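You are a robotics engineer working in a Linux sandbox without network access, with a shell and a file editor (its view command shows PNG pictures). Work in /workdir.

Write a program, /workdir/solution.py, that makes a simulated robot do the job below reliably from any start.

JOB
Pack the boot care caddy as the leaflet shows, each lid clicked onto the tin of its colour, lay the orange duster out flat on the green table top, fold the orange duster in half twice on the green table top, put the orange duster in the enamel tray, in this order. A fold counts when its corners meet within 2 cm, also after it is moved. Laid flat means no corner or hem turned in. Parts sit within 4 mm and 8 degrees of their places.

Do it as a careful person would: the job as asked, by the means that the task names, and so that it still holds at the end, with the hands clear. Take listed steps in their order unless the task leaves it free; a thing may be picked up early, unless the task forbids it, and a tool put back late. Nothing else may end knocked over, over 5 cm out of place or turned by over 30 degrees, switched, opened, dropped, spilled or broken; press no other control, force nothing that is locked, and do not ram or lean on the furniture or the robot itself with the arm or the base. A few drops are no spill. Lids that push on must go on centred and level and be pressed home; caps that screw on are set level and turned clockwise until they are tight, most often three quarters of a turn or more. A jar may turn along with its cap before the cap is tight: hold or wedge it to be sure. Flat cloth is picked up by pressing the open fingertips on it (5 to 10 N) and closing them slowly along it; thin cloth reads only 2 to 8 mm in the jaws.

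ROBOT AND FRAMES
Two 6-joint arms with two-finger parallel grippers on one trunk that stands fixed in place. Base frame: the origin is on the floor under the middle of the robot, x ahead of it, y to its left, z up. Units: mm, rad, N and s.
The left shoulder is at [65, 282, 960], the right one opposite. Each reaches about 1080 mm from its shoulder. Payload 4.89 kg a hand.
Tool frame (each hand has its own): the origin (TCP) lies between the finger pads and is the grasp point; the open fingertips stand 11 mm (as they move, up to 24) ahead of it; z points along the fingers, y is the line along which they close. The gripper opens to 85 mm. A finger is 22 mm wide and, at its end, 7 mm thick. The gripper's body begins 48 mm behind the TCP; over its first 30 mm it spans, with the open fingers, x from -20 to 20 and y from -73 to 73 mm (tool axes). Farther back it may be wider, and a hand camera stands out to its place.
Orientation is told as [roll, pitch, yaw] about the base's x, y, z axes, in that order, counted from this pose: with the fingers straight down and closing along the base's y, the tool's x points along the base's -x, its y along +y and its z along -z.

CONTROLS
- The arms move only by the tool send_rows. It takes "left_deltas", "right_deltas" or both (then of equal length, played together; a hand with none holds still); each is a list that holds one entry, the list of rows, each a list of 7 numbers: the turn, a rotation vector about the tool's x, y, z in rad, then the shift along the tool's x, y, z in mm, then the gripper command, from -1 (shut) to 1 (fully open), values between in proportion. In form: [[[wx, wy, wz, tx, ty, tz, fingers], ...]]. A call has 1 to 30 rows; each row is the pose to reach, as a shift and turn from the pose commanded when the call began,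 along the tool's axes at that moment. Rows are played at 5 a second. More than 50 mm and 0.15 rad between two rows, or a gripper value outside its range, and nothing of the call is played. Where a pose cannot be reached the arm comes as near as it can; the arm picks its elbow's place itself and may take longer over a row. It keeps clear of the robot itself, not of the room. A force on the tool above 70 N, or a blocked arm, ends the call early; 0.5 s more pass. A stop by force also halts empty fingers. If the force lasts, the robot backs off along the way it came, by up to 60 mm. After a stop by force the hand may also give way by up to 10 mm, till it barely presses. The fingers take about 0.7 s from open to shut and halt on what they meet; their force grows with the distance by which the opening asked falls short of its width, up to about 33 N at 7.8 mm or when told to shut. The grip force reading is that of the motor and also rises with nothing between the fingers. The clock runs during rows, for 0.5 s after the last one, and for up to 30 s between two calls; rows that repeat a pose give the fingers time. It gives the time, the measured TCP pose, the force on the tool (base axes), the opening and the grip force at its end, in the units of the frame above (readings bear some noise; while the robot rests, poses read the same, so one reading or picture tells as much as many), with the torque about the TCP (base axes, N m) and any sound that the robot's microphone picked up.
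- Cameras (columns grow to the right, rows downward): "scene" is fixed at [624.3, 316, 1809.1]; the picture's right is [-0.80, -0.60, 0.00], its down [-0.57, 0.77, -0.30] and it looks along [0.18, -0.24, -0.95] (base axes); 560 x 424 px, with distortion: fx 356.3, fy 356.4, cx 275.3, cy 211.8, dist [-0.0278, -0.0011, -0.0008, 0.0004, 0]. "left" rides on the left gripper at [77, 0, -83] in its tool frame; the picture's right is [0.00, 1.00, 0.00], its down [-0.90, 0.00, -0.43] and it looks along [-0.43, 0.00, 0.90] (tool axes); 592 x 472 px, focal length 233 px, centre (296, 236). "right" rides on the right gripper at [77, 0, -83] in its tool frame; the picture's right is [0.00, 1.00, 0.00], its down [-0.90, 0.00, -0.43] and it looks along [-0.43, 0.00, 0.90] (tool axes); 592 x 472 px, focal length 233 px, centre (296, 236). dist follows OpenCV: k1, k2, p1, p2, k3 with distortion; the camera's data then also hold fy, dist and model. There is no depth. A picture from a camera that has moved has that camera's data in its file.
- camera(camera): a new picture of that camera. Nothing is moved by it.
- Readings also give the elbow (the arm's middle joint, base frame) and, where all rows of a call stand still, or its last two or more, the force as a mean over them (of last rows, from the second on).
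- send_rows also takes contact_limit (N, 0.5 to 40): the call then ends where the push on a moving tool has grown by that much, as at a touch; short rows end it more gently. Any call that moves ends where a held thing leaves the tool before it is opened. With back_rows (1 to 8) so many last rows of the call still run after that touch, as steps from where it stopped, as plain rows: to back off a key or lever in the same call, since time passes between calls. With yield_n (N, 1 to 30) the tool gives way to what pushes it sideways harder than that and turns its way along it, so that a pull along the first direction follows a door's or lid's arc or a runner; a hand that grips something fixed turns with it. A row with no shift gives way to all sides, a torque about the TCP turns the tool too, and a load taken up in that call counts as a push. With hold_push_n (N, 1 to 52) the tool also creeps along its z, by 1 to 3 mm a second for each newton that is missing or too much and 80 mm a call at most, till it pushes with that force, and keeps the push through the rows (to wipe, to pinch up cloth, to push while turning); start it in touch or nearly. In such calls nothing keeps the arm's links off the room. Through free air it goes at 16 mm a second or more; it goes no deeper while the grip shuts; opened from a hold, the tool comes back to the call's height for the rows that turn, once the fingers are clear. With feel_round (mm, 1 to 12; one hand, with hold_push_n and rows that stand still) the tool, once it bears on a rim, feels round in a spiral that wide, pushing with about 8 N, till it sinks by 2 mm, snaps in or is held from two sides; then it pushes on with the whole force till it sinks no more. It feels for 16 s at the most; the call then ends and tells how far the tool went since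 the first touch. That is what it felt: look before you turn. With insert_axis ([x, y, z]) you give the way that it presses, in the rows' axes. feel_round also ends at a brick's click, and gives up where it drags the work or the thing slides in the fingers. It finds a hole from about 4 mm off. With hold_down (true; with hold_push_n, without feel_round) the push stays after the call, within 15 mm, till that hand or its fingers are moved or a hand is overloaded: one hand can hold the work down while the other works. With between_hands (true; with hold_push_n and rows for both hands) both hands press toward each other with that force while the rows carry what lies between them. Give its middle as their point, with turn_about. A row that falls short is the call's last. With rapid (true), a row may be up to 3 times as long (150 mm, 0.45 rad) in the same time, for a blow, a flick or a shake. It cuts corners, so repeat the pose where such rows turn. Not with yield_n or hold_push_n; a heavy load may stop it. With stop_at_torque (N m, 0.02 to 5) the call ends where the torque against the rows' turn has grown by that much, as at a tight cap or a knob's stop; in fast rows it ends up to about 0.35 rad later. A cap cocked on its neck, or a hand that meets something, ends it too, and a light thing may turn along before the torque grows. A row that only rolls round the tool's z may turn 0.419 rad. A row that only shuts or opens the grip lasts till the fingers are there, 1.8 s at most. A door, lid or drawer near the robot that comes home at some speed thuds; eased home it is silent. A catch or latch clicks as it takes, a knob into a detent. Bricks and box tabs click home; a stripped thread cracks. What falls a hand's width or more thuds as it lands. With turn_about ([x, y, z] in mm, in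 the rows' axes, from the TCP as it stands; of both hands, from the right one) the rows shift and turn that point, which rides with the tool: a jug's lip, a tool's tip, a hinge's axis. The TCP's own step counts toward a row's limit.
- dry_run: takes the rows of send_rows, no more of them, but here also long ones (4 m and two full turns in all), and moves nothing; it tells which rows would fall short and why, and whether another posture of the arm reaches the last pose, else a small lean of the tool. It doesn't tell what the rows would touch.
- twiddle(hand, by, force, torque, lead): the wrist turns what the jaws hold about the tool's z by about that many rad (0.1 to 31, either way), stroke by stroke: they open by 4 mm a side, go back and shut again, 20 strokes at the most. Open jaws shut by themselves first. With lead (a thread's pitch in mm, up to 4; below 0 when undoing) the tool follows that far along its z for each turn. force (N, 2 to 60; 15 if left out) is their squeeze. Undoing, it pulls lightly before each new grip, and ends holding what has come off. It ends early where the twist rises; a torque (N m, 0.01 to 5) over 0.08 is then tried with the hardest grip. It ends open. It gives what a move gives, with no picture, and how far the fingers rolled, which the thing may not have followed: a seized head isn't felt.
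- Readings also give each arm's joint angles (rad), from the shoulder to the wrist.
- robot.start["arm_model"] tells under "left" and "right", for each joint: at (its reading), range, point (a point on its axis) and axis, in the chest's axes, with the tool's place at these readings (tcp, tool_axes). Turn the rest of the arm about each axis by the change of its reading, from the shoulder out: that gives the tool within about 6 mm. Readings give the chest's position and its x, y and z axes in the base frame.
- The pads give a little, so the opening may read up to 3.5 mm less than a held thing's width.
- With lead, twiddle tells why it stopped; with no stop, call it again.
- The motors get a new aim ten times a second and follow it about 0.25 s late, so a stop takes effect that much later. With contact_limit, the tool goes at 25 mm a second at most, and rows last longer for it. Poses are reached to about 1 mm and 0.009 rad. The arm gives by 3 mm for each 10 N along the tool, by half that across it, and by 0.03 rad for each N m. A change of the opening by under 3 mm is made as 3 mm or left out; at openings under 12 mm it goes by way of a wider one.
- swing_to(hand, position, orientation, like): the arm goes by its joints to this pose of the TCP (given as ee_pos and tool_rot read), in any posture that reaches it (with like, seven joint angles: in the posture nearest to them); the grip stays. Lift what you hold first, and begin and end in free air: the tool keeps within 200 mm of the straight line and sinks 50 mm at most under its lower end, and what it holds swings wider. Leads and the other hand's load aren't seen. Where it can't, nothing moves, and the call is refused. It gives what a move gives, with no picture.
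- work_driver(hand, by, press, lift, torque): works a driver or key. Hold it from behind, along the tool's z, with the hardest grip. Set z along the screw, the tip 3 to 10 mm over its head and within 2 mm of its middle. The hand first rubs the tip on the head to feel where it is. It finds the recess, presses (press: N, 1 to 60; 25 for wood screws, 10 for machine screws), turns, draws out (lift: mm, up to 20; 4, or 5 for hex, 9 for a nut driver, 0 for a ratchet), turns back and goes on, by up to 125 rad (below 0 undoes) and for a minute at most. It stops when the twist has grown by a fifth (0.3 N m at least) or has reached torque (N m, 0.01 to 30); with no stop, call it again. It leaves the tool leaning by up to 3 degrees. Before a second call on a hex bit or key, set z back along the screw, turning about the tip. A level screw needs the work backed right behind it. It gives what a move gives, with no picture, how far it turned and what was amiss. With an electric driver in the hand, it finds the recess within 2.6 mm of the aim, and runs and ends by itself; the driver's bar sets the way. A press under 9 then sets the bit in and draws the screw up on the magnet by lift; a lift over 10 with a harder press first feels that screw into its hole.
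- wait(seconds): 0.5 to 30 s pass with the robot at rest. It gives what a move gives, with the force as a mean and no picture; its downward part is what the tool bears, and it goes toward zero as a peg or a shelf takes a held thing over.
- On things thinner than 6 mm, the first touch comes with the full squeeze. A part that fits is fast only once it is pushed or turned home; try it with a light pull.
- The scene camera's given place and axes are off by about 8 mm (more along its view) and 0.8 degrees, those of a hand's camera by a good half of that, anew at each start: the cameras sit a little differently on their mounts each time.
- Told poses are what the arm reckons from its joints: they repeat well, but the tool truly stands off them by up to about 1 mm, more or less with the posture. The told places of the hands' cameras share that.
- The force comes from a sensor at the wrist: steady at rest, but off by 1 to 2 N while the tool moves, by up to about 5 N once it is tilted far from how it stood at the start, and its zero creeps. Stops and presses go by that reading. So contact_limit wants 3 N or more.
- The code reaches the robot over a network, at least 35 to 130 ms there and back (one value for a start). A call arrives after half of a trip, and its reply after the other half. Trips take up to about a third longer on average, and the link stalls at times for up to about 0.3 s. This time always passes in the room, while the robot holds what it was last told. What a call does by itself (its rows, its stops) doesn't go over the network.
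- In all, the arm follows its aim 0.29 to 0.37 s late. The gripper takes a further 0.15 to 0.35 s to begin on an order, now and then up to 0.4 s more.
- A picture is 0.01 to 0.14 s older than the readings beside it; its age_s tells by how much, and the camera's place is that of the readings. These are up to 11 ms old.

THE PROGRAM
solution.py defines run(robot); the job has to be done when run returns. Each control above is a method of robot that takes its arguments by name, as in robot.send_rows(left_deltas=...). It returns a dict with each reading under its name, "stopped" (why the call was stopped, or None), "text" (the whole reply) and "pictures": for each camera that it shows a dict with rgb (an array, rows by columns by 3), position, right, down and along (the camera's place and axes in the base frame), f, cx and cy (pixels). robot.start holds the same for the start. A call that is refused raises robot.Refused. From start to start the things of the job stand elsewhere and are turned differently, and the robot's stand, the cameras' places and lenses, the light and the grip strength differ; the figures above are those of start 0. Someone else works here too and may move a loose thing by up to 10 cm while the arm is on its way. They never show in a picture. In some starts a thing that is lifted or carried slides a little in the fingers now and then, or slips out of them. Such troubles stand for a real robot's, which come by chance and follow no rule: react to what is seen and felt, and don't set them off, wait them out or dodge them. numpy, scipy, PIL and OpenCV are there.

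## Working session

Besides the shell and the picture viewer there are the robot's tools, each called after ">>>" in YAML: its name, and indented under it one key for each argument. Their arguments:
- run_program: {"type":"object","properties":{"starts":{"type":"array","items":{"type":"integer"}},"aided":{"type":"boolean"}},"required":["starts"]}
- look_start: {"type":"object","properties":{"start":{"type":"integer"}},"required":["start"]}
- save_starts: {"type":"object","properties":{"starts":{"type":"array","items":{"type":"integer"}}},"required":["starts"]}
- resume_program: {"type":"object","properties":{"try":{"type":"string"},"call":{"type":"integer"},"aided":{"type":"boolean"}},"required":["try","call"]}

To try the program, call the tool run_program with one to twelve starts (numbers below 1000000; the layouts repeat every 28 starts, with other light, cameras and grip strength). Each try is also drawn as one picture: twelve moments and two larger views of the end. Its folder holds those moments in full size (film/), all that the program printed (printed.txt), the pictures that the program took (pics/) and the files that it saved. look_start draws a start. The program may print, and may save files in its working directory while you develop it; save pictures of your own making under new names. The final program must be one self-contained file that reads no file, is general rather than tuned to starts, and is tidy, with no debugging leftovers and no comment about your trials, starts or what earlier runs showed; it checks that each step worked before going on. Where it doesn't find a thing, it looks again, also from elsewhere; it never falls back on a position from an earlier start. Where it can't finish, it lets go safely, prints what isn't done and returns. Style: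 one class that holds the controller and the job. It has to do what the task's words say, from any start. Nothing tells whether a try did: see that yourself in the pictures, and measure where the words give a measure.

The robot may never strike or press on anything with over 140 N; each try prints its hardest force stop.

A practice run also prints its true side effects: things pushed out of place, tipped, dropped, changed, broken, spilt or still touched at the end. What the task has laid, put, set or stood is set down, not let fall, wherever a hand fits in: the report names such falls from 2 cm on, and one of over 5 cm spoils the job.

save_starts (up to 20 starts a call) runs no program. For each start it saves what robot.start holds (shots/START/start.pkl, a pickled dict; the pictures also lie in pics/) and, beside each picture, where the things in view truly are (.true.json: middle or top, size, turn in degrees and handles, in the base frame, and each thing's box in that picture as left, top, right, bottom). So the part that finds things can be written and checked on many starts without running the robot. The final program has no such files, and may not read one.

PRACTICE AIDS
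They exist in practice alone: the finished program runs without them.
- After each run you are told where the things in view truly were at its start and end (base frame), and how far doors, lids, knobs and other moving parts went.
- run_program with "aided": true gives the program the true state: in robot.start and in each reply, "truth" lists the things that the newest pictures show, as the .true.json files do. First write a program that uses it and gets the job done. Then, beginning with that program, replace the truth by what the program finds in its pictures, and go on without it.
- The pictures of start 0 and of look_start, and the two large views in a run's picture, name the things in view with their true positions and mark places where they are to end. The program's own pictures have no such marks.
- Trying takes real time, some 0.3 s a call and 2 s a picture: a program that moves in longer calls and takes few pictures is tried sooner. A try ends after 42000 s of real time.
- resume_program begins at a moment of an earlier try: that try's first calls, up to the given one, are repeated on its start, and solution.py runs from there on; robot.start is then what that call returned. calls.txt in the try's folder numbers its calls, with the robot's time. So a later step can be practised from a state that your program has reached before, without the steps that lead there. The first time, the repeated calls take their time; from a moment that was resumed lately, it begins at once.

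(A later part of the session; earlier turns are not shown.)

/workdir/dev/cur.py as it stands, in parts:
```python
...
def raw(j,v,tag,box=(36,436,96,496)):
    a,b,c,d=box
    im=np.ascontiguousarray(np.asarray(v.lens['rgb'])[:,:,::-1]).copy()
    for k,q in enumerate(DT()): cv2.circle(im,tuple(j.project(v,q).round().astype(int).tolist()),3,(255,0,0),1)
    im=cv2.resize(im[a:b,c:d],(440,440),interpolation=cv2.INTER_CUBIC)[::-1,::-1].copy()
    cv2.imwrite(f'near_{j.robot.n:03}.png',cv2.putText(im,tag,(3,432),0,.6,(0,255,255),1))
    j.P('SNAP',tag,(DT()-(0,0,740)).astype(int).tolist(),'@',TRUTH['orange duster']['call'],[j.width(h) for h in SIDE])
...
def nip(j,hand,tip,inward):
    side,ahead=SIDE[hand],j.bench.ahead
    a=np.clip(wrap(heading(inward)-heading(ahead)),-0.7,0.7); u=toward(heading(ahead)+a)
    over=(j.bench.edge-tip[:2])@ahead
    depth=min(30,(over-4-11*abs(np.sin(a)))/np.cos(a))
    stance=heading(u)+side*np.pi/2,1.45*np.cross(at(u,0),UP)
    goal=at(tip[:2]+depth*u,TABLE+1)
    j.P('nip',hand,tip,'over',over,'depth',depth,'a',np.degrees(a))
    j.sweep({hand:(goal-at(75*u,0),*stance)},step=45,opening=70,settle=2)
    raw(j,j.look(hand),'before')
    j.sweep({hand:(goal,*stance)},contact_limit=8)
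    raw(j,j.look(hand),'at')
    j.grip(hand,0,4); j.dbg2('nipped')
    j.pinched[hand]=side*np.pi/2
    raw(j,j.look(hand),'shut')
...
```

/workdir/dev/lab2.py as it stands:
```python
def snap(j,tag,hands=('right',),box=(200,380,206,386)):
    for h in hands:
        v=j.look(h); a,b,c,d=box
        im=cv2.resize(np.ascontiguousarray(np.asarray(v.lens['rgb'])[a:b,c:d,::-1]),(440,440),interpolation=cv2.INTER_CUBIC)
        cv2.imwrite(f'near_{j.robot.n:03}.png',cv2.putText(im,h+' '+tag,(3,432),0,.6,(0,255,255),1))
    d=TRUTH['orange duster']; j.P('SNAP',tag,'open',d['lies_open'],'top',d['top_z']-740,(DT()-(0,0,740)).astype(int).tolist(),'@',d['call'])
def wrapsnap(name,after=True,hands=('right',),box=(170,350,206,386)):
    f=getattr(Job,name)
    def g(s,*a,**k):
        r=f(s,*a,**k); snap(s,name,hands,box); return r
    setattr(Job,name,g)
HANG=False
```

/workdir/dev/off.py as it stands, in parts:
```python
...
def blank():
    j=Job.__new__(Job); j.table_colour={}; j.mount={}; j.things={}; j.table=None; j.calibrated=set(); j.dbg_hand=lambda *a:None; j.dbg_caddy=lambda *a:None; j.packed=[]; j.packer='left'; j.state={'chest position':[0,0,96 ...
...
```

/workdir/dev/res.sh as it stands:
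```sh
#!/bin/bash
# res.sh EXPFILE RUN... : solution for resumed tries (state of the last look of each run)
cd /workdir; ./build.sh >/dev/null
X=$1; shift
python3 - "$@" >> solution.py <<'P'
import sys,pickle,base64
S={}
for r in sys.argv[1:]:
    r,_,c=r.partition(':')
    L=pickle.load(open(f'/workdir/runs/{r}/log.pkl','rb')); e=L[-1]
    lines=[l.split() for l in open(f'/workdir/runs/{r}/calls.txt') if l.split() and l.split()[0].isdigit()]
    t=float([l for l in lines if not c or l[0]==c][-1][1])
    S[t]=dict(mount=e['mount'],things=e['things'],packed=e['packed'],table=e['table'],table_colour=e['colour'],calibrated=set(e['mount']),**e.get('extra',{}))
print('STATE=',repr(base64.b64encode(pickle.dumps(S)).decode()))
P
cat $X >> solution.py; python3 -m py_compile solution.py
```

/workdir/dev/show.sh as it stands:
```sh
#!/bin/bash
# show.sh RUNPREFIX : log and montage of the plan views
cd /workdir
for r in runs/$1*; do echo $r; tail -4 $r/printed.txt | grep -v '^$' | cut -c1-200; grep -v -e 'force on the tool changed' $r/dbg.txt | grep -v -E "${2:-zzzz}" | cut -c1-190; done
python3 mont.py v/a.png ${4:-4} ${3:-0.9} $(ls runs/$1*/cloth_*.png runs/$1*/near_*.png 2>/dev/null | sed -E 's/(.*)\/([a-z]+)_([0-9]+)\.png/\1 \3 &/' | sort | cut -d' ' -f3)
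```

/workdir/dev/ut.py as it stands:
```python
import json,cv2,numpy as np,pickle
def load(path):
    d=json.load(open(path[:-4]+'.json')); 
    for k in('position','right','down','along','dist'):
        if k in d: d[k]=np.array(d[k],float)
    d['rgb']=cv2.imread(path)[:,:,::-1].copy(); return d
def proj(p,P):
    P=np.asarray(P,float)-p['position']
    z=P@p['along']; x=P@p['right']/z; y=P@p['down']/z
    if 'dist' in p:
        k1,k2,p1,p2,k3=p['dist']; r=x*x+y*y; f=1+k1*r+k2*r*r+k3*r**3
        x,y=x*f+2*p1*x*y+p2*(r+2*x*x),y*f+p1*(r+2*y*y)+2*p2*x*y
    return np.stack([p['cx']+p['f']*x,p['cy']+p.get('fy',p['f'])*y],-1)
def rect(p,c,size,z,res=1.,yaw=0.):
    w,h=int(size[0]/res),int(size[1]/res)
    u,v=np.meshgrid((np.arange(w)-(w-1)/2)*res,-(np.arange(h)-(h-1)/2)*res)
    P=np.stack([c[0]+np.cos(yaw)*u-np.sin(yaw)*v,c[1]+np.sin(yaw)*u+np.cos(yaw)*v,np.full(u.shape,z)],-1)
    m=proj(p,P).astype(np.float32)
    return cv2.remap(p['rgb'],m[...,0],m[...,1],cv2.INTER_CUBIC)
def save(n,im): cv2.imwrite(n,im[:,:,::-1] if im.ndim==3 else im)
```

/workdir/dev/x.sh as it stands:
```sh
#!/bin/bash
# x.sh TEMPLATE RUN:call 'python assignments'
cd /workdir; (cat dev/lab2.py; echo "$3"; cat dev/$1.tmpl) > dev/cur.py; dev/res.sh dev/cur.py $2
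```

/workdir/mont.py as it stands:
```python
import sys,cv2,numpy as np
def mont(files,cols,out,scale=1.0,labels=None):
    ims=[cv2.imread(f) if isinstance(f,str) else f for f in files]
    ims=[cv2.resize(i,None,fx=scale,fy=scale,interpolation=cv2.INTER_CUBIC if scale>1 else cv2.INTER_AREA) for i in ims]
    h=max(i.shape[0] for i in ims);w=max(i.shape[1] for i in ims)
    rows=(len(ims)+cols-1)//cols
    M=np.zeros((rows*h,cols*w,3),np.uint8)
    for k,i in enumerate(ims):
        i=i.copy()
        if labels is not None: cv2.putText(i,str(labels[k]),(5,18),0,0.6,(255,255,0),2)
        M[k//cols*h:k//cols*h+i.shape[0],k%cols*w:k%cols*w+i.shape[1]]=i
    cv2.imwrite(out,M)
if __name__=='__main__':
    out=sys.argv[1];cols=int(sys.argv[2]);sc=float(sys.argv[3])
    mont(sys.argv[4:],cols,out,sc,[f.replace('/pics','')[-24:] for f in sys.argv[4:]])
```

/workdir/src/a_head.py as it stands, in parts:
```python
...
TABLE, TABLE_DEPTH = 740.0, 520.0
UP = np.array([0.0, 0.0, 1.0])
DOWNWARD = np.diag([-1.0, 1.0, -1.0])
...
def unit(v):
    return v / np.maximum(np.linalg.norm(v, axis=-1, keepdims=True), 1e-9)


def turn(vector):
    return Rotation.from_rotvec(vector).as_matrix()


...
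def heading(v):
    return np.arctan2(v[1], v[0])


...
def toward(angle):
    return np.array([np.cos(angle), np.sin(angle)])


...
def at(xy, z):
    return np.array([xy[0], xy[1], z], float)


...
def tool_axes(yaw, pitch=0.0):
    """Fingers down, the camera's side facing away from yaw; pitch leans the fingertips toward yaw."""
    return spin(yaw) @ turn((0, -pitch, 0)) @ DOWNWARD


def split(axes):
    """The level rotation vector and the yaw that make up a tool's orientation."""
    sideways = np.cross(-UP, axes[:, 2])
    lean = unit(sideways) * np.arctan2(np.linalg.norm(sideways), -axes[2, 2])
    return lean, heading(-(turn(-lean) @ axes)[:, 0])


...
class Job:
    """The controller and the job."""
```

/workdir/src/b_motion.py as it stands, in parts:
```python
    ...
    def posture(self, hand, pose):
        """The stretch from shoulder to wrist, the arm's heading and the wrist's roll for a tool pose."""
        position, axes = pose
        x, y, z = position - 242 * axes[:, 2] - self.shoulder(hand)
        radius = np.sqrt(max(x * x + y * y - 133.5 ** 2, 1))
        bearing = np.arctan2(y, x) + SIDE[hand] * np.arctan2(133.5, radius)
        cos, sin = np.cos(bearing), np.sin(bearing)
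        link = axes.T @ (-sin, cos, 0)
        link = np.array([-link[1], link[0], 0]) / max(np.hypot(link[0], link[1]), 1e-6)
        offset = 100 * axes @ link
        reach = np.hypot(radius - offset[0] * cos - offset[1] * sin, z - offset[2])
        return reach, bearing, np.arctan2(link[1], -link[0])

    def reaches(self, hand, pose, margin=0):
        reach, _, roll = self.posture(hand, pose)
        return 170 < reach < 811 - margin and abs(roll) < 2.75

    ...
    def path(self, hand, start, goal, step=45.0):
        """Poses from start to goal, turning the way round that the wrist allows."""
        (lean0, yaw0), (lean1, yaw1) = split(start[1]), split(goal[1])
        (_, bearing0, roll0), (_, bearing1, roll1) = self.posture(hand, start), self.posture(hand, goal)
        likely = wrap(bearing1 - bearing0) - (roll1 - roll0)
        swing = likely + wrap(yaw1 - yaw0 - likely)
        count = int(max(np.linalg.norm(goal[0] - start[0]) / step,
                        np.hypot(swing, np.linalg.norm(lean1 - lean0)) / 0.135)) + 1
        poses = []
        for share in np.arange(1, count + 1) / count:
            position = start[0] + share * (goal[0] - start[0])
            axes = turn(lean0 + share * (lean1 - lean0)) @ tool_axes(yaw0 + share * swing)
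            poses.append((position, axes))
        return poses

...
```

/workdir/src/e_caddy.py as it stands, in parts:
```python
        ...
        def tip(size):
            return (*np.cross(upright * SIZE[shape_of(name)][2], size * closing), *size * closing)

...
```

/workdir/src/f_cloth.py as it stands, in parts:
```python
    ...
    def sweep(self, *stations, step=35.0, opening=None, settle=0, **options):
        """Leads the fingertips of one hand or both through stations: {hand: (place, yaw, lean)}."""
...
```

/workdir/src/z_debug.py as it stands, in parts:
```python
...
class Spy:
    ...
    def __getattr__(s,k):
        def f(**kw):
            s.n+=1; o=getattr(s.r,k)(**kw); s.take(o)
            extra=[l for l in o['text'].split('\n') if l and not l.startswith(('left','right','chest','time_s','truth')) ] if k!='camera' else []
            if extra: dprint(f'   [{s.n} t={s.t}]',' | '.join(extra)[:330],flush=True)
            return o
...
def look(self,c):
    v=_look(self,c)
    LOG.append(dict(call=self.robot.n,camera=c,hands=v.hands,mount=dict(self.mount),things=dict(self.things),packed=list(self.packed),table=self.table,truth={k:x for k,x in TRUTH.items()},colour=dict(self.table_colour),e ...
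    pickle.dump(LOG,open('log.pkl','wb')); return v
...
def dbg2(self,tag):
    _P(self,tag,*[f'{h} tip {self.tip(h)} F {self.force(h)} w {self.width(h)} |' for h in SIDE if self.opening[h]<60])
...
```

View /workdir/v/a.png

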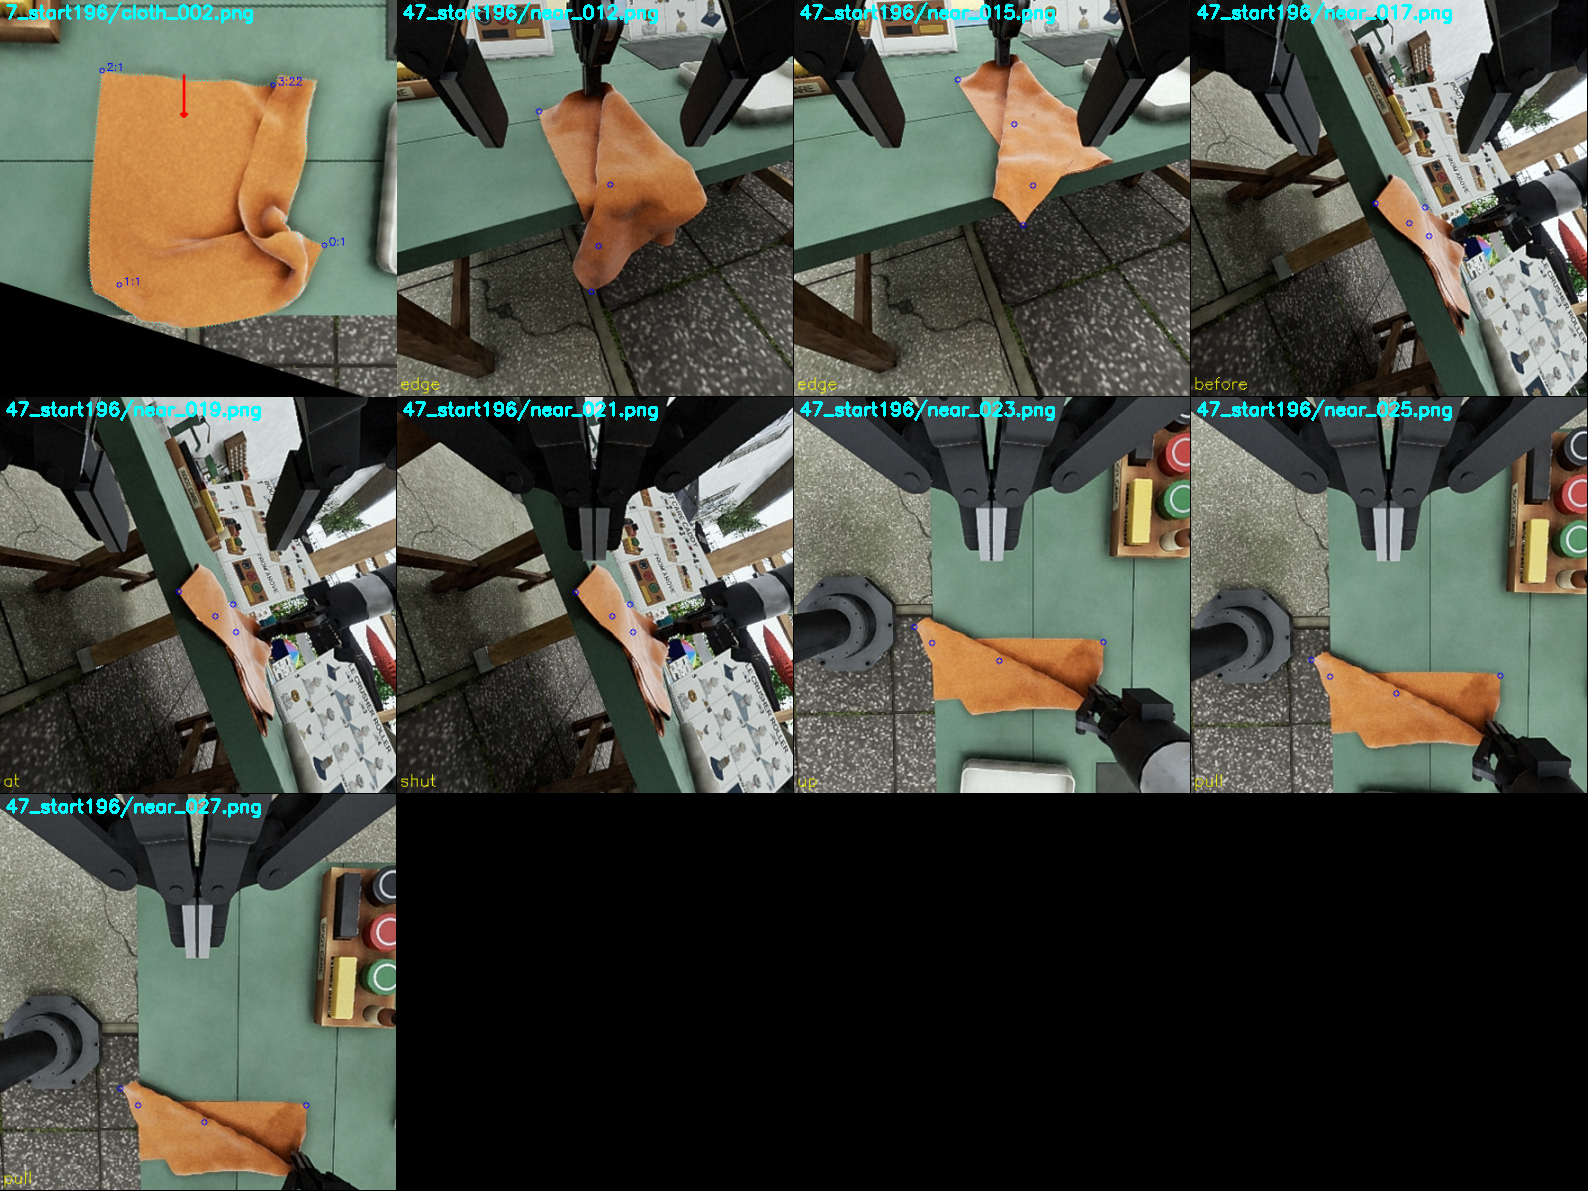

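```bash
cd /workdir && grep -E '^ +\[' runs/047_start196/dbg.txt | cut -c1-400; python3 - <<'E'
import pickle
s=pickle.load(open('shots/0/start.pkl','rb'))
for j in s['arm_model']['left']['joints'] if 'joints' in s['arm_model']['left'] else s['arm_model']['left'].items(): print(j)
E
```

```text
('at', [-0.03334, 0.15656, 0.00017, 1.70658, 1.86331, 1.57045, -0.03456])
('range', [[-2.96706, 2.96706], [-1.65806, 1.95477], [0.0, 0.0], [0.03491, 2.86234], [-1.15192, 4.76475], [-2.96706, 2.96706], [-3.05433, 3.05433]])
('point', [[60.0, 420.0, 0.0], [64.6, 282.1, 0.0], [64.6, 282.1, 0.0], [126.4, 415.2, 419.8], [501.6, 427.8, 306.9], [505.8, 300.8, 306.9], [605.8, 304.1, 206.9]])
('axis', [[0.0, 0.0, -1.0], [-0.0334, 0.9994, 0.0], [0.0, 0.0, 0.0], [-0.0334, 0.9994, 0.0], [0.0334, -0.9994, 0.0], [0.9994, 0.0334, 0.0004], [-0.0004, 0.0003, 1.0]])
('slides', [False, False, False, False, False, False, False])
('tcp', [605.9, 304.1, 64.9])
('tool_axes', [[-1.0, 0.0011, -0.0004], [0.0011, 1.0, -0.0003], [0.0004, -0.0003, -1.0]])
```

```bash
cd /workdir && grep -n '\[[0-9]* t=' runs/047_start196/dbg.txt | cut -c1-300; grep -n '\[[0-9]* t=' runs/046_start196/dbg.txt | cut -c1-300 | head -3; sed -n '/^ *22[0-6] /p' runs/047_start196/calls.txt; cat runs/047_start196/printed.txt | head; python3 - <<'E'
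import pickle,numpy as np
L=pickle.load(open('runs/047_start196/log.pkl','rb')) if 0 else None
E
cat dev/off.py
```

```text
3:   [4 t=376.4] stopped in row 1 (left hand): the force on the tool changed by as much as was asked; the commanded pose now lies on the row's line, as far along as the tool got
8:   [16 t=404.4] stopped in row 1 (left hand): the force on the tool changed by as much as was asked; the commanded pose now lies on the row's line, as far along as the tool got
13:   [28 t=432.2] stopped in row 1 (left hand): the force on the tool changed by as much as was asked; the commanded pose now lies on the row's line, as far along as the tool got
220 410.3 s camera
221 414.0 s send_rows
222 414.1 s camera
223 415.2 s send_rows
224 415.2 s camera
225 417.5 s send_rows
226 417.5 s camera
import sys,json,pickle,glob,time,numpy as np,cv2
sys.path.insert(0,'/workdir/dev'); sys.path.insert(0,'/workdir')
from ut import load
from mont import mont
np.set_printoptions(precision=2,suppress=True,linewidth=200)
src=''.join(open(f).read() for f in sorted(glob.glob('/workdir/src/[a-y]_*.py')))
exec(compile(src,'sol','exec'),globals())
NAMES={'boot care caddy':'wooden caddy','black polish tin':'black tin','red polish tin':'red tin','green polish tin':'green tin','black tin lid':'black lid','red tin lid':'red lid','green tin lid':'green lid','black shoe brush':'black brush','yellow shoe brush':'yellow brush','leather oil bottle':'oil bottle'}
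def truth(s):
    T={}
    for c in ['scene','left','right']:
        for t in json.load(open(f'/workdir/shots/{s}/pics/000_{c}.true.json'))['things']: T[NAMES.get(t['name'],t['name'])]=t
    return T
CAM=np.array([[0,1,0],[-0.9024,0,-0.4309],[-0.4309,0,0.9024]]).T
def blank():
    j=Job.__new__(Job); j.table_colour={}; j.mount={}; j.things={}; j.table=None; j.calibrated=set(); j.dbg_hand=lambda *a:None; j.dbg_caddy=lambda *a:None; j.packed=[]; j.packer='left'; j.state={'chest position':[0,0,960.]}; return j
def getview(j,path,width=85):
    p=load(path); cam=path[:-4].split('_')[-1]
    A=np.array([p['right'],p['down'],p['along']]).T; R=A@CAM.T; pos=p['position']-R@LENS
    j.pose=lambda h:(pos,R); j.width=lambda h:width
    return j.prepare(cam,p)
def draw(j,view,fits,scale=1,mask=True):
    im=np.ascontiguousarray(np.asarray(view.lens['rgb'])[:,:,::-1]); im=cv2.resize(im,None,fx=scale,fy=scale,interpolation=cv2.INTER_CUBIC)
    if mask:
        cs,_=cv2.findContours(cv2.resize((view.free<.5).astype(np.uint8),None,fx=scale,fy=scale),cv2.RETR_LIST,cv2.CHAIN_APPROX_SIMPLE); cv2.drawContours(im,cs,-1,(255,0,255),1)
    for n,f in fits.items():
        if f is None: continue
        px=(j.project(view,f.pose[0]+f.local@f.pose[1].T)+.5)*scale-.5
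        for q in px: cv2.circle(im,tuple(np.round(q*16).astype(int)),8,(255,255,0),-1,cv2.LINE_AA,4)
        cv2.putText(im,f'{n} {f.support:.2f}',tuple((px.mean(0)+[-30,-15*scale]).astype(int)),0,.4,(0,0,255),1)
    return im
def replay(run):
    L=pickle.load(open(f'/workdir/runs/{run}/log.pkl','rb'))
    fs=[f for f in sorted(glob.glob(f'/workdir/runs/{run}/pics/*.png'),key=lambda f:int(f.split('/')[-1].split('_')[0])) if not f.split('/')[-1].startswith('000_')]
    assert len(fs)>=len(L),(len(fs),len(L))
    for e,f in zip(L,fs): e['file']=f
    return {e['call']:e for e in L}
def restore(e,mount=None):
    j=blank(); j.mount=dict(mount or e['mount']); j.things=dict(e['things']); j.calibrated=set(j.mount); j.packed=list(e['packed']); j.table=e['table']; j.table_colour=dict(e['colour'])
    j.pose=lambda h:e['hands'][h][:2]; j.width=lambda h:e['hands'][h][2]
    return j,j.prepare(e['camera'],load(e['file']))
def tpose(t,n):
    return np.array(t['centre'])-UP*SIZE[shape_of(n)][2]/2,spin(np.radians(t['yaw']))
```

```bash
cd /workdir && python - <<'E'
p='src/z_debug.py'; s=open(p).read()
s=s.replace("not l.startswith(('left','right','chest','time_s','truth'))","not l.startswith(('left_','right_','chest','time_s','truth'))")
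open(p,'w').write(s)
E
cat dev/nip.inc > dev/x20.tmpl; cat >> dev/x20.tmpl <<'E'
Job.check_grip=lambda s:None
def dry(j,hand,pose):
    o,f=j.pose(hand)
    rows=[[*Rotation.from_matrix(f.T@a).as_rotvec().tolist(),*((p-o)@f).tolist(),1.0] for p,a in j.path(hand,j.pose(hand),pose)][-30:]
    r=j.robot.r.dry_run(**{hand+'_deltas':[rows]})
    return ' | '.join(l for l in r['text'].split('\n') if not l.startswith(('left_','right_','chest','time_s','truth')))[:420]
def experiment(j):
    for y in (200,120,40):
      for az in (0,-0.4,-0.75):
        for lean in (1.45,1.2):
            u=toward(az); ax=turn(lean*np.cross(at(u,0),UP))@tool_axes(az+np.pi/2)
            pose=at(np.array([585,y])-70*u,741)-25*ax[:,2],ax
            j.P(y,az,lean,np.array(j.posture('left',pose)),dry(j,'left',pose))
E
dev/x.sh x20 047_start196:220 ''
```

```text
(no output)
```

>>> resume_program:
  try: "047_start196"
  call: 220
  aided: true

```text
start 196: the program ran to its end; ended at 411 s after 18 calls; force stops 0; side effects: bc cloth is still touched; picture: runs/048_start196/film.png
truly, at the start (base frame, mm): boot care caddy middle [956.0, 351.0, 753.0], turned -92.0 degrees; black polish tin middle [733.0, 222.0, 757.0], turned 140.0 degrees; red polish tin middle [790.0, 25.0, 757.0], turned -13.0 degrees; green polish tin middle [745.0, 407.0, 757.0], turned 74.0 degrees; black shoe brush middle [941.0, 154.0, 757.0], turned -108.0 degrees; yellow shoe brush middle [823.0, 306.0, 757.0], turned -99.0 degrees; leather oil bottle middle [871.0, 130.0, 777.0], turned -4.0 degrees; black tin lid middle [667.0, 135.0, 746.0], turned -94.0 degrees; red tin lid middle [646.0, 439.0, 746.0], turned 39.0 degrees; green tin lid middle [693.0, 322.0, 746.0], turned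 -125.0 degrees; orange duster middle [941.0, -319.0, 763.0], its own corners [[997.0, -248.0, 744.0], [1008.0, -305.0, 750.0], [828.0, -340.0, 741.0], [893.0, -220.0, 747.0]], 28% lying open; green table top top [850.0, -210.0, 740.0], turned -90.0 degrees; tray top [726.0, -229.0, 744.0], turned -95.0 degrees; enamel tray middle [726.0, -229.0, 752.0], turned -95.0 degrees
truly, at the end (base frame, mm): boot care caddy middle [957.0, 351.0, 753.0], turned -92.0 degrees; black polish tin middle [981.0, 443.0, 769.0], turned 144.0 degrees; red polish tin middle [979.0, 374.0, 769.0], turned 15.0 degrees; green polish tin middle [978.0, 307.0, 769.0], turned 66.0 degrees; black shoe brush middle [923.0, 415.0, 769.0], turned -92.0 degrees; yellow shoe brush middle [920.0, 291.0, 769.0], turned -92.0 degrees; leather oil bottle middle [974.0, 247.0, 789.0], turned 12.0 degrees; black tin lid middle [981.0, 443.0, 783.0], turned -55.0 degrees; red tin lid middle [979.0, 374.0, 783.0], turned 67.0 degrees; green tin lid middle [978.0, 307.0, 783.0], turned -85.0 degrees; orange duster middle [710.0, 31.0, 746.0], its own corners [[555.0, 109.0, 731.0], [588.0, 84.0, 742.0], [886.0, 82.0, 741.0], [705.0, 51.0, 741.0]], 42% lying open; tray top [727.0, -229.0, 744.0], turned -95.0 degrees; enamel tray middle [727.0, -229.0, 752.0], turned -95.0 degrees; leaflet middle [1165.0, 236.0, 873.0], turned -98.0 degrees
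```

```bash
cd /workdir; cat runs/048*/dbg.txt | cut -c1-420
```

```text
  0 t=410 r=150 200 0 1.45 [376.8  -0.4  -1.6] left hand would fall short: row 15, 16, 17 (row 15: joint 4 at its end (1 is at the shoulder); short by 9.0 mm and 0.14 rad; another posture of the arm reaches the last pose)
  0 t=410 r=150 200 0 1.2 [316.1  -0.4  -1.7] every row is in reach
  0 t=410 r=151 200 -0.4 1.45 [336.5   0.2  -1.5] left hand would fall short: row 12, 13, 14, 15 (row 12: joint 4 at its end (1 is at the shoulder); short by 11.0 mm and 0.14 rad; another posture of the arm reaches the last pose)
  0 t=410 r=151 200 -0.4 1.2 [272.6   0.2  -1.3] left hand would fall short: row 13, 14 (row 13: joint 4 at its end (1 is at the shoulder); short by 6.0 mm and 0.07 rad; another posture of the arm reaches the last pose)
  0 t=410 r=151 200 -0.75 1.45 [347.8   0.5  -1.2] left hand would fall short: row 13 (row 13: joint 4 at its end (1 is at the shoulder); short by 5.0 mm and 0.07 rad; another posture of the arm reaches the last pose)
  0 t=410 r=152 200 -0.75 1.2 [264.3   0.5  -0.8] every row is in reach
  0 t=410 r=152 120 0 1.45 [424.8  -0.6  -1.7] left hand would fall short: row 17 (row 17: joint 4 at its end (1 is at the shoulder); short by 6.0 mm and 0.105 rad; another posture of the arm reaches the last pose)
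  0 t=410 r=152 120 0 1.2 [364.8  -0.6  -1.8] every row is in reach
  0 t=410 r=152 120 -0.4 1.45 [365.8  -0.2  -1.5] left hand would fall short: row 12, 13, 14, 15 (row 12: joint 4 at its end (1 is at the shoulder); short by 3.0 mm and 0.035 rad; another posture of the arm reaches the last pose)
  0 t=410 r=153 120 -0.4 1.2 [308.5  -0.2  -1.5] left hand would fall short: row 14 (row 14: joint 4 at its end (1 is at the shoulder); short by 5.0 mm and 0.07 rad; another posture of the arm reaches the last pose)
  0 t=410 r=153 120 -0.75 1.45 [369.    0.2  -1.4] left hand would fall short: row 12, 13 (row 12: joint 4 at its end (1 is at the shoulder); short by 6.0 mm and 0.07 rad; another posture of the arm reaches the last pose)
  0 t=410 r=153 120 -0.75 1.2 [299.9   0.2  -1.1] every row is in reach
  0 t=410 r=153 40 0 1.45 [480.4  -0.8  -1.7] every row is in reach
  0 t=410 r=154 40 0 1.2 [420.5  -0.8  -1.9] every row is in reach
  0 t=410 r=154 40 -0.4 1.45 [407.5  -0.4  -1.6] left hand would fall short: row 14, 15 (row 14: joint 4 at its end (1 is at the shoulder); short by 8.0 mm and 0.122 rad; another posture of the arm reaches the last pose)
  0 t=410 r=154 40 -0.4 1.2 [354.8  -0.4  -1.6] every row is in reach
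  0 t=410 r=155 40 -0.75 1.45 [395.5  -0.1  -1.5] left hand would fall short: row 12, 13 (row 12: joint 4 at its end (1 is at the shoulder); short by 4.0 mm and 0.052 rad; another posture of the arm reaches the last pose)
  0 t=410 r=155 40 -0.75 1.2 [337.3  -0.1  -1.3] every row is in reach
```

```bash
cd /workdir && python - <<'E'
p='src/b_motion.py'; s=open(p).read()
s=s.replace('''        """The stretch from shoulder to wrist, the arm's heading and the wrist's roll for a tool pose."""''','''        """The stretch from shoulder to wrist, the arm's heading and the wrist's roll and bend for a tool pose."""''')
s=s.replace('''        reach = np.hypot(radius - offset[0] * cos - offset[1] * sin, z - offset[2])
        return reach, bearing, np.arctan2(link[1], -link[0])
''','''        out = offset[0] * cos + offset[1] * sin
        reach = np.hypot(radius - out, z - offset[2])
        forearm = np.arccos(np.clip((reach ** 2 + 392 ** 2 - 425 ** 2) / (2 * 392 * reach), -1, 1))
        bend = np.arctan2(radius - out, z - offset[2]) + forearm + np.arctan2(offset[2], out)
        return reach, bearing, np.arctan2(link[1], -link[0]), bend
''')
s=s.replace('''        reach, _, roll = self.posture(hand, pose)
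        return 170 < reach < 811 - margin and abs(roll) < 2.75''','''        reach, _, roll, bend = self.posture(hand, pose)
        return 170 < reach < 811 - margin and abs(roll) < 2.75 and bend < 4.68''')
s=s.replace("(_, bearing0, roll0), (_, bearing1, roll1) = self.posture(hand, start), self.posture(hand, goal)","(bearing0, roll0), (bearing1, roll1) = self.posture(hand, start)[1:3], self.posture(hand, goal)[1:3]")
open(p,'w').write(s)
p='dev/nip.inc'; s=open(p).read()
s=s.replace('''    stance=heading(u)+side*np.pi/2,1.45*np.cross(at(u,0),UP)
    goal=at(tip[:2]+depth*u,TABLE+1)
''','''    goal=at(tip[:2]+depth*u,TABLE)
    for lean in np.arange(1.35,0.8,-0.05):
        stance=heading(u)+side*np.pi/2,lean*np.cross(at(u,0),UP); ax=turn(stance[1])@tool_axes(stance[0])
        if j.reaches(hand,(goal-at(50*u,0)-25*ax[:,2],ax)): break
''').replace("'a',np.degrees(a))","'a',np.degrees(a),'lean',lean)").replace("at(75*u,0)","at(50*u,0)")
open(p,'w').write(s)
E
grep -n 'posture(' src/*.py | grep -v ')\[' | cut -c1-160
cat > dev/t17.py <<'E'
exec(open('/workdir/dev/off.py').read())
j=blank()
for y in (200,120,40,-40):
  for az in (0.4,0,-0.4,-0.75):
    o=[]
    for lean in (1.45,1.2,1.1,1.0):
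        u=toward(az); ax=turn(lean*np.cross(at(u,0),UP))@tool_axes(az+np.pi/2)
        o.append(j.posture('left',(at(np.array([585,y])-70*u,741)-25*ax[:,2],ax))[3])
    print(y,az,np.array(o))
print(j.posture('left',(np.array([605.9,304,1025]),DOWNWARD)))
E
python3 dev/t17.py
cat dev/nip.inc > dev/x21.tmpl; cat >> dev/x21.tmpl <<'E'
Job.check_grip=lambda s:None
def experiment(j):
    edge,ahead,aside=j.bench.edge,j.bench.ahead,j.bench.aside
    j.pinched={'right':np.pi/2}
    nip(j,'left',np.array([555.,109,731]),toward(-0.36))
    g=j.tip('left'); st=(heading(ahead)+np.pi/2,0.5*np.cross(at(-aside,0),UP))
    j.sweep({'left':(g+(0,0,60),split(j.pose('left')[1])[1],split(j.pose('left')[1])[0])},{'left':(at(edge+120*ahead+130*aside,TABLE+170),*st),}, step=25)
    j.dbg2('up'); raw(j,j.look('left'),'up')
    for n in range(3):
        j.sweep({'left':(j.tip('left')+at(90*unit(aside-ahead),0),*st)},contact_limit=4+n*2); j.dbg2('pull'); raw(j,j.look('left'),'pull')
E
dev/x.sh x21 047_start196:220 ''
```

```text
src/b_motion.py:29:    def posture(self, hand, pose):
src/b_motion.py:46:        reach, _, roll, bend = self.posture(hand, pose)
200 0.4 [4.58 4.18 4.03 3.89]
200 0 [5.04 4.77 4.63 4.47]
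200 -0.4 [5.25 4.95 4.8  4.63]
200 -0.75 [4.9  4.46 4.31 4.15]
120 0.4 [4.32 3.86 3.72 3.59]
120 0 [4.82 4.52 4.38 4.22]
120 -0.4 [5.1  4.82 4.67 4.5 ]
120 -0.75 [4.99 4.62 4.46 4.29]
40 0.4 [4.04 3.53 3.41 3.3 ]
40 0 [4.61 4.27 4.13 3.98]
40 -0.4 [4.92 4.63 4.49 4.33]
40 -0.75 [4.93 4.6  4.45 4.28]
-40 0.4 [3.71 3.21 3.11 3.03]
-40 0 [4.39 4.04 3.89 3.75]
-40 -0.4 [4.73 4.43 4.29 4.14]
-40 -0.75 [4.81 4.5  4.35 4.18]
(np.float64(538.0635067543265), np.float64(0.032172667520585146), np.float64(0.032172667520585146), np.float64(1.862603224974041))
```

>>> resume_program:
  try: "047_start196"
  call: 220
  aided: true

```text
start 196: the program ran to its end; ended at 432 s after 14 calls; force stops 0; side effects: bc cloth is still touched; picture: runs/049_start196/film.png
truly, at the start (base frame, mm): boot care caddy middle [956.0, 351.0, 753.0], turned -92.0 degrees; black polish tin middle [733.0, 222.0, 757.0], turned 140.0 degrees; red polish tin middle [790.0, 25.0, 757.0], turned -13.0 degrees; green polish tin middle [745.0, 407.0, 757.0], turned 74.0 degrees; black shoe brush middle [941.0, 154.0, 757.0], turned -108.0 degrees; yellow shoe brush middle [823.0, 306.0, 757.0], turned -99.0 degrees; leather oil bottle middle [871.0, 130.0, 777.0], turned -4.0 degrees; black tin lid middle [667.0, 135.0, 746.0], turned -94.0 degrees; red tin lid middle [646.0, 439.0, 746.0], turned 39.0 degrees; green tin lid middle [693.0, 322.0, 746.0], turned -125.0 degrees; orange duster middle [941.0, -319.0, 763.0], its own corners [[997.0, -248.0, 744.0], [1008.0, -305.0, 750.0], [828.0, -340.0, 741.0], [893.0, -220.0, 747.0]], 28% lying open; green table top top [850.0, -210.0, 740.0], turned -90.0 degrees; tray top [726.0, -229.0, 744.0], turned -95.0 degrees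; enamel tray middle [726.0, -229.0, 752.0], turned -95.0 degrees
truly, at the end (base frame, mm): boot care caddy middle [957.0, 351.0, 753.0], turned -92.0 degrees; black polish tin middle [981.0, 443.0, 769.0], turned 144.0 degrees; red polish tin middle [979.0, 374.0, 769.0], turned 15.0 degrees; green polish tin middle [978.0, 307.0, 769.0], turned 66.0 degrees; black shoe brush middle [923.0, 415.0, 769.0], turned -92.0 degrees; yellow shoe brush middle [920.0, 291.0, 769.0], turned -92.0 degrees; leather oil bottle middle [974.0, 247.0, 789.0], turned 12.0 degrees; black tin lid middle [981.0, 443.0, 783.0], turned -55.0 degrees; red tin lid middle [979.0, 374.0, 783.0], turned 67.0 degrees; green tin lid middle [978.0, 307.0, 783.0], turned -85.0 degrees; orange duster middle [732.0, 115.0, 803.0], its own corners [[635.0, 271.0, 925.0], [614.0, 135.0, 741.0], [888.0, 84.0, 741.0], [692.0, 74.0, 741.0]], 29% lying open; tray top [727.0, -229.0, 744.0], turned -95.0 degrees; enamel tray middle [727.0, -229.0, 752.0], turned -95.0 degrees; leaflet middle [1165.0, 236.0, 873.0], turned -98.0 degrees
```

```bash
cd /workdir; dev/show.sh 049 'TRAY|stance' 0.9 4
```

```text
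runs/049_start196
  0 t=410 r=0 nip left [555. 109. 731.] over 37.00000000000002 depth 30 a -20.626480624709604 lean 1.15
   [1 t=414.6] left joints allow a turn about the tool's z of: [4.538, -1.396]
  2 t=415 r=37 SNAP before [[555, 109, -9], [588, 84, 2], [886, 82, 1], [705, 51, 1]] @ 2 [70.4, 2.4]
   [3 t=417.4] left joints allow a turn about the tool's z of: [4.538, -1.396]
  4 t=417 r=60 SNAP at [[555, 109, -9], [588, 84, 2], [886, 82, 1], [705, 51, 1]] @ 4 [70.4, 2.4]
   [5 t=420.0] left joints allow a turn about the tool's z of: [4.538, -1.396]
  5 t=420 r=82 nipped left tip [583.9  98.1 742.6] F [-1.6  3.   9. ] w 2.0 | right tip [857.9   8.3 764.2] F [ 0.2  0.  -0.1] w 2.4 |
  6 t=420 r=83 SNAP shut [[562, 106, 13], [589, 85, 1], [886, 82, 1], [705, 51, 1]] @ 6 [2.0, 2.4]
   [7 t=423.6] left joints allow a turn about the tool's z of: [4.538, -1.396]
  7 t=424 r=116 up left tip [712.7 181.4 906.2] F [-0.6  1.1  0.4] w 1.7 | right tip [858.    8.4 764.2] F [ 0.4  0.1 -0.6] w 2.4 |
  8 t=424 r=117 SNAP up [[713, 193, 189], [596, 84, 2], [889, 80, 1], [708, 53, 1]] @ 8 [1.7, 2.4]
  9 t=428 r=152 pull left tip [661.9 231.4 905.2] F [ 2.4 -1.2 -0.4] w 1.7 | right tip [856.3  10.4 765.5] F [-1.4  2.3  1.5] w 2.4 |
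 10 t=428 r=153 SNAP pull [[662, 243, 188], [606, 97, 1], [890, 80, 1], [701, 77, 1]] @ 10 [1.7, 2.4]
 11 t=430 r=169 pull left tip [648.4 244.2 905.3] F [ 2.8 -2.5 -1. ] w 2.0 | right tip [853.6  14.1 767.1] F [-2.8  3.9  1.5] w 2.4 |
 12 t=430 r=170 SNAP pull [[649, 256, 188], [609, 109, 1], [890, 81, 1], [701, 82, 1]] @ 12 [2.0, 2.4]
 13 t=432 r=187 pull left tip [634.7 257.7 905.4] F [ 5.  -4.9 -2.2] w 2.0 | right tip [850.4  19.4 769.7] F [-5.   5.9  3.7] w 2.7 |
 14 t=432 r=188 SNAP pull [[635, 271, 185], [614, 135, 1], [888, 84, 1], [692, 74, 1]] @ 14 [2.0, 2.7]
```

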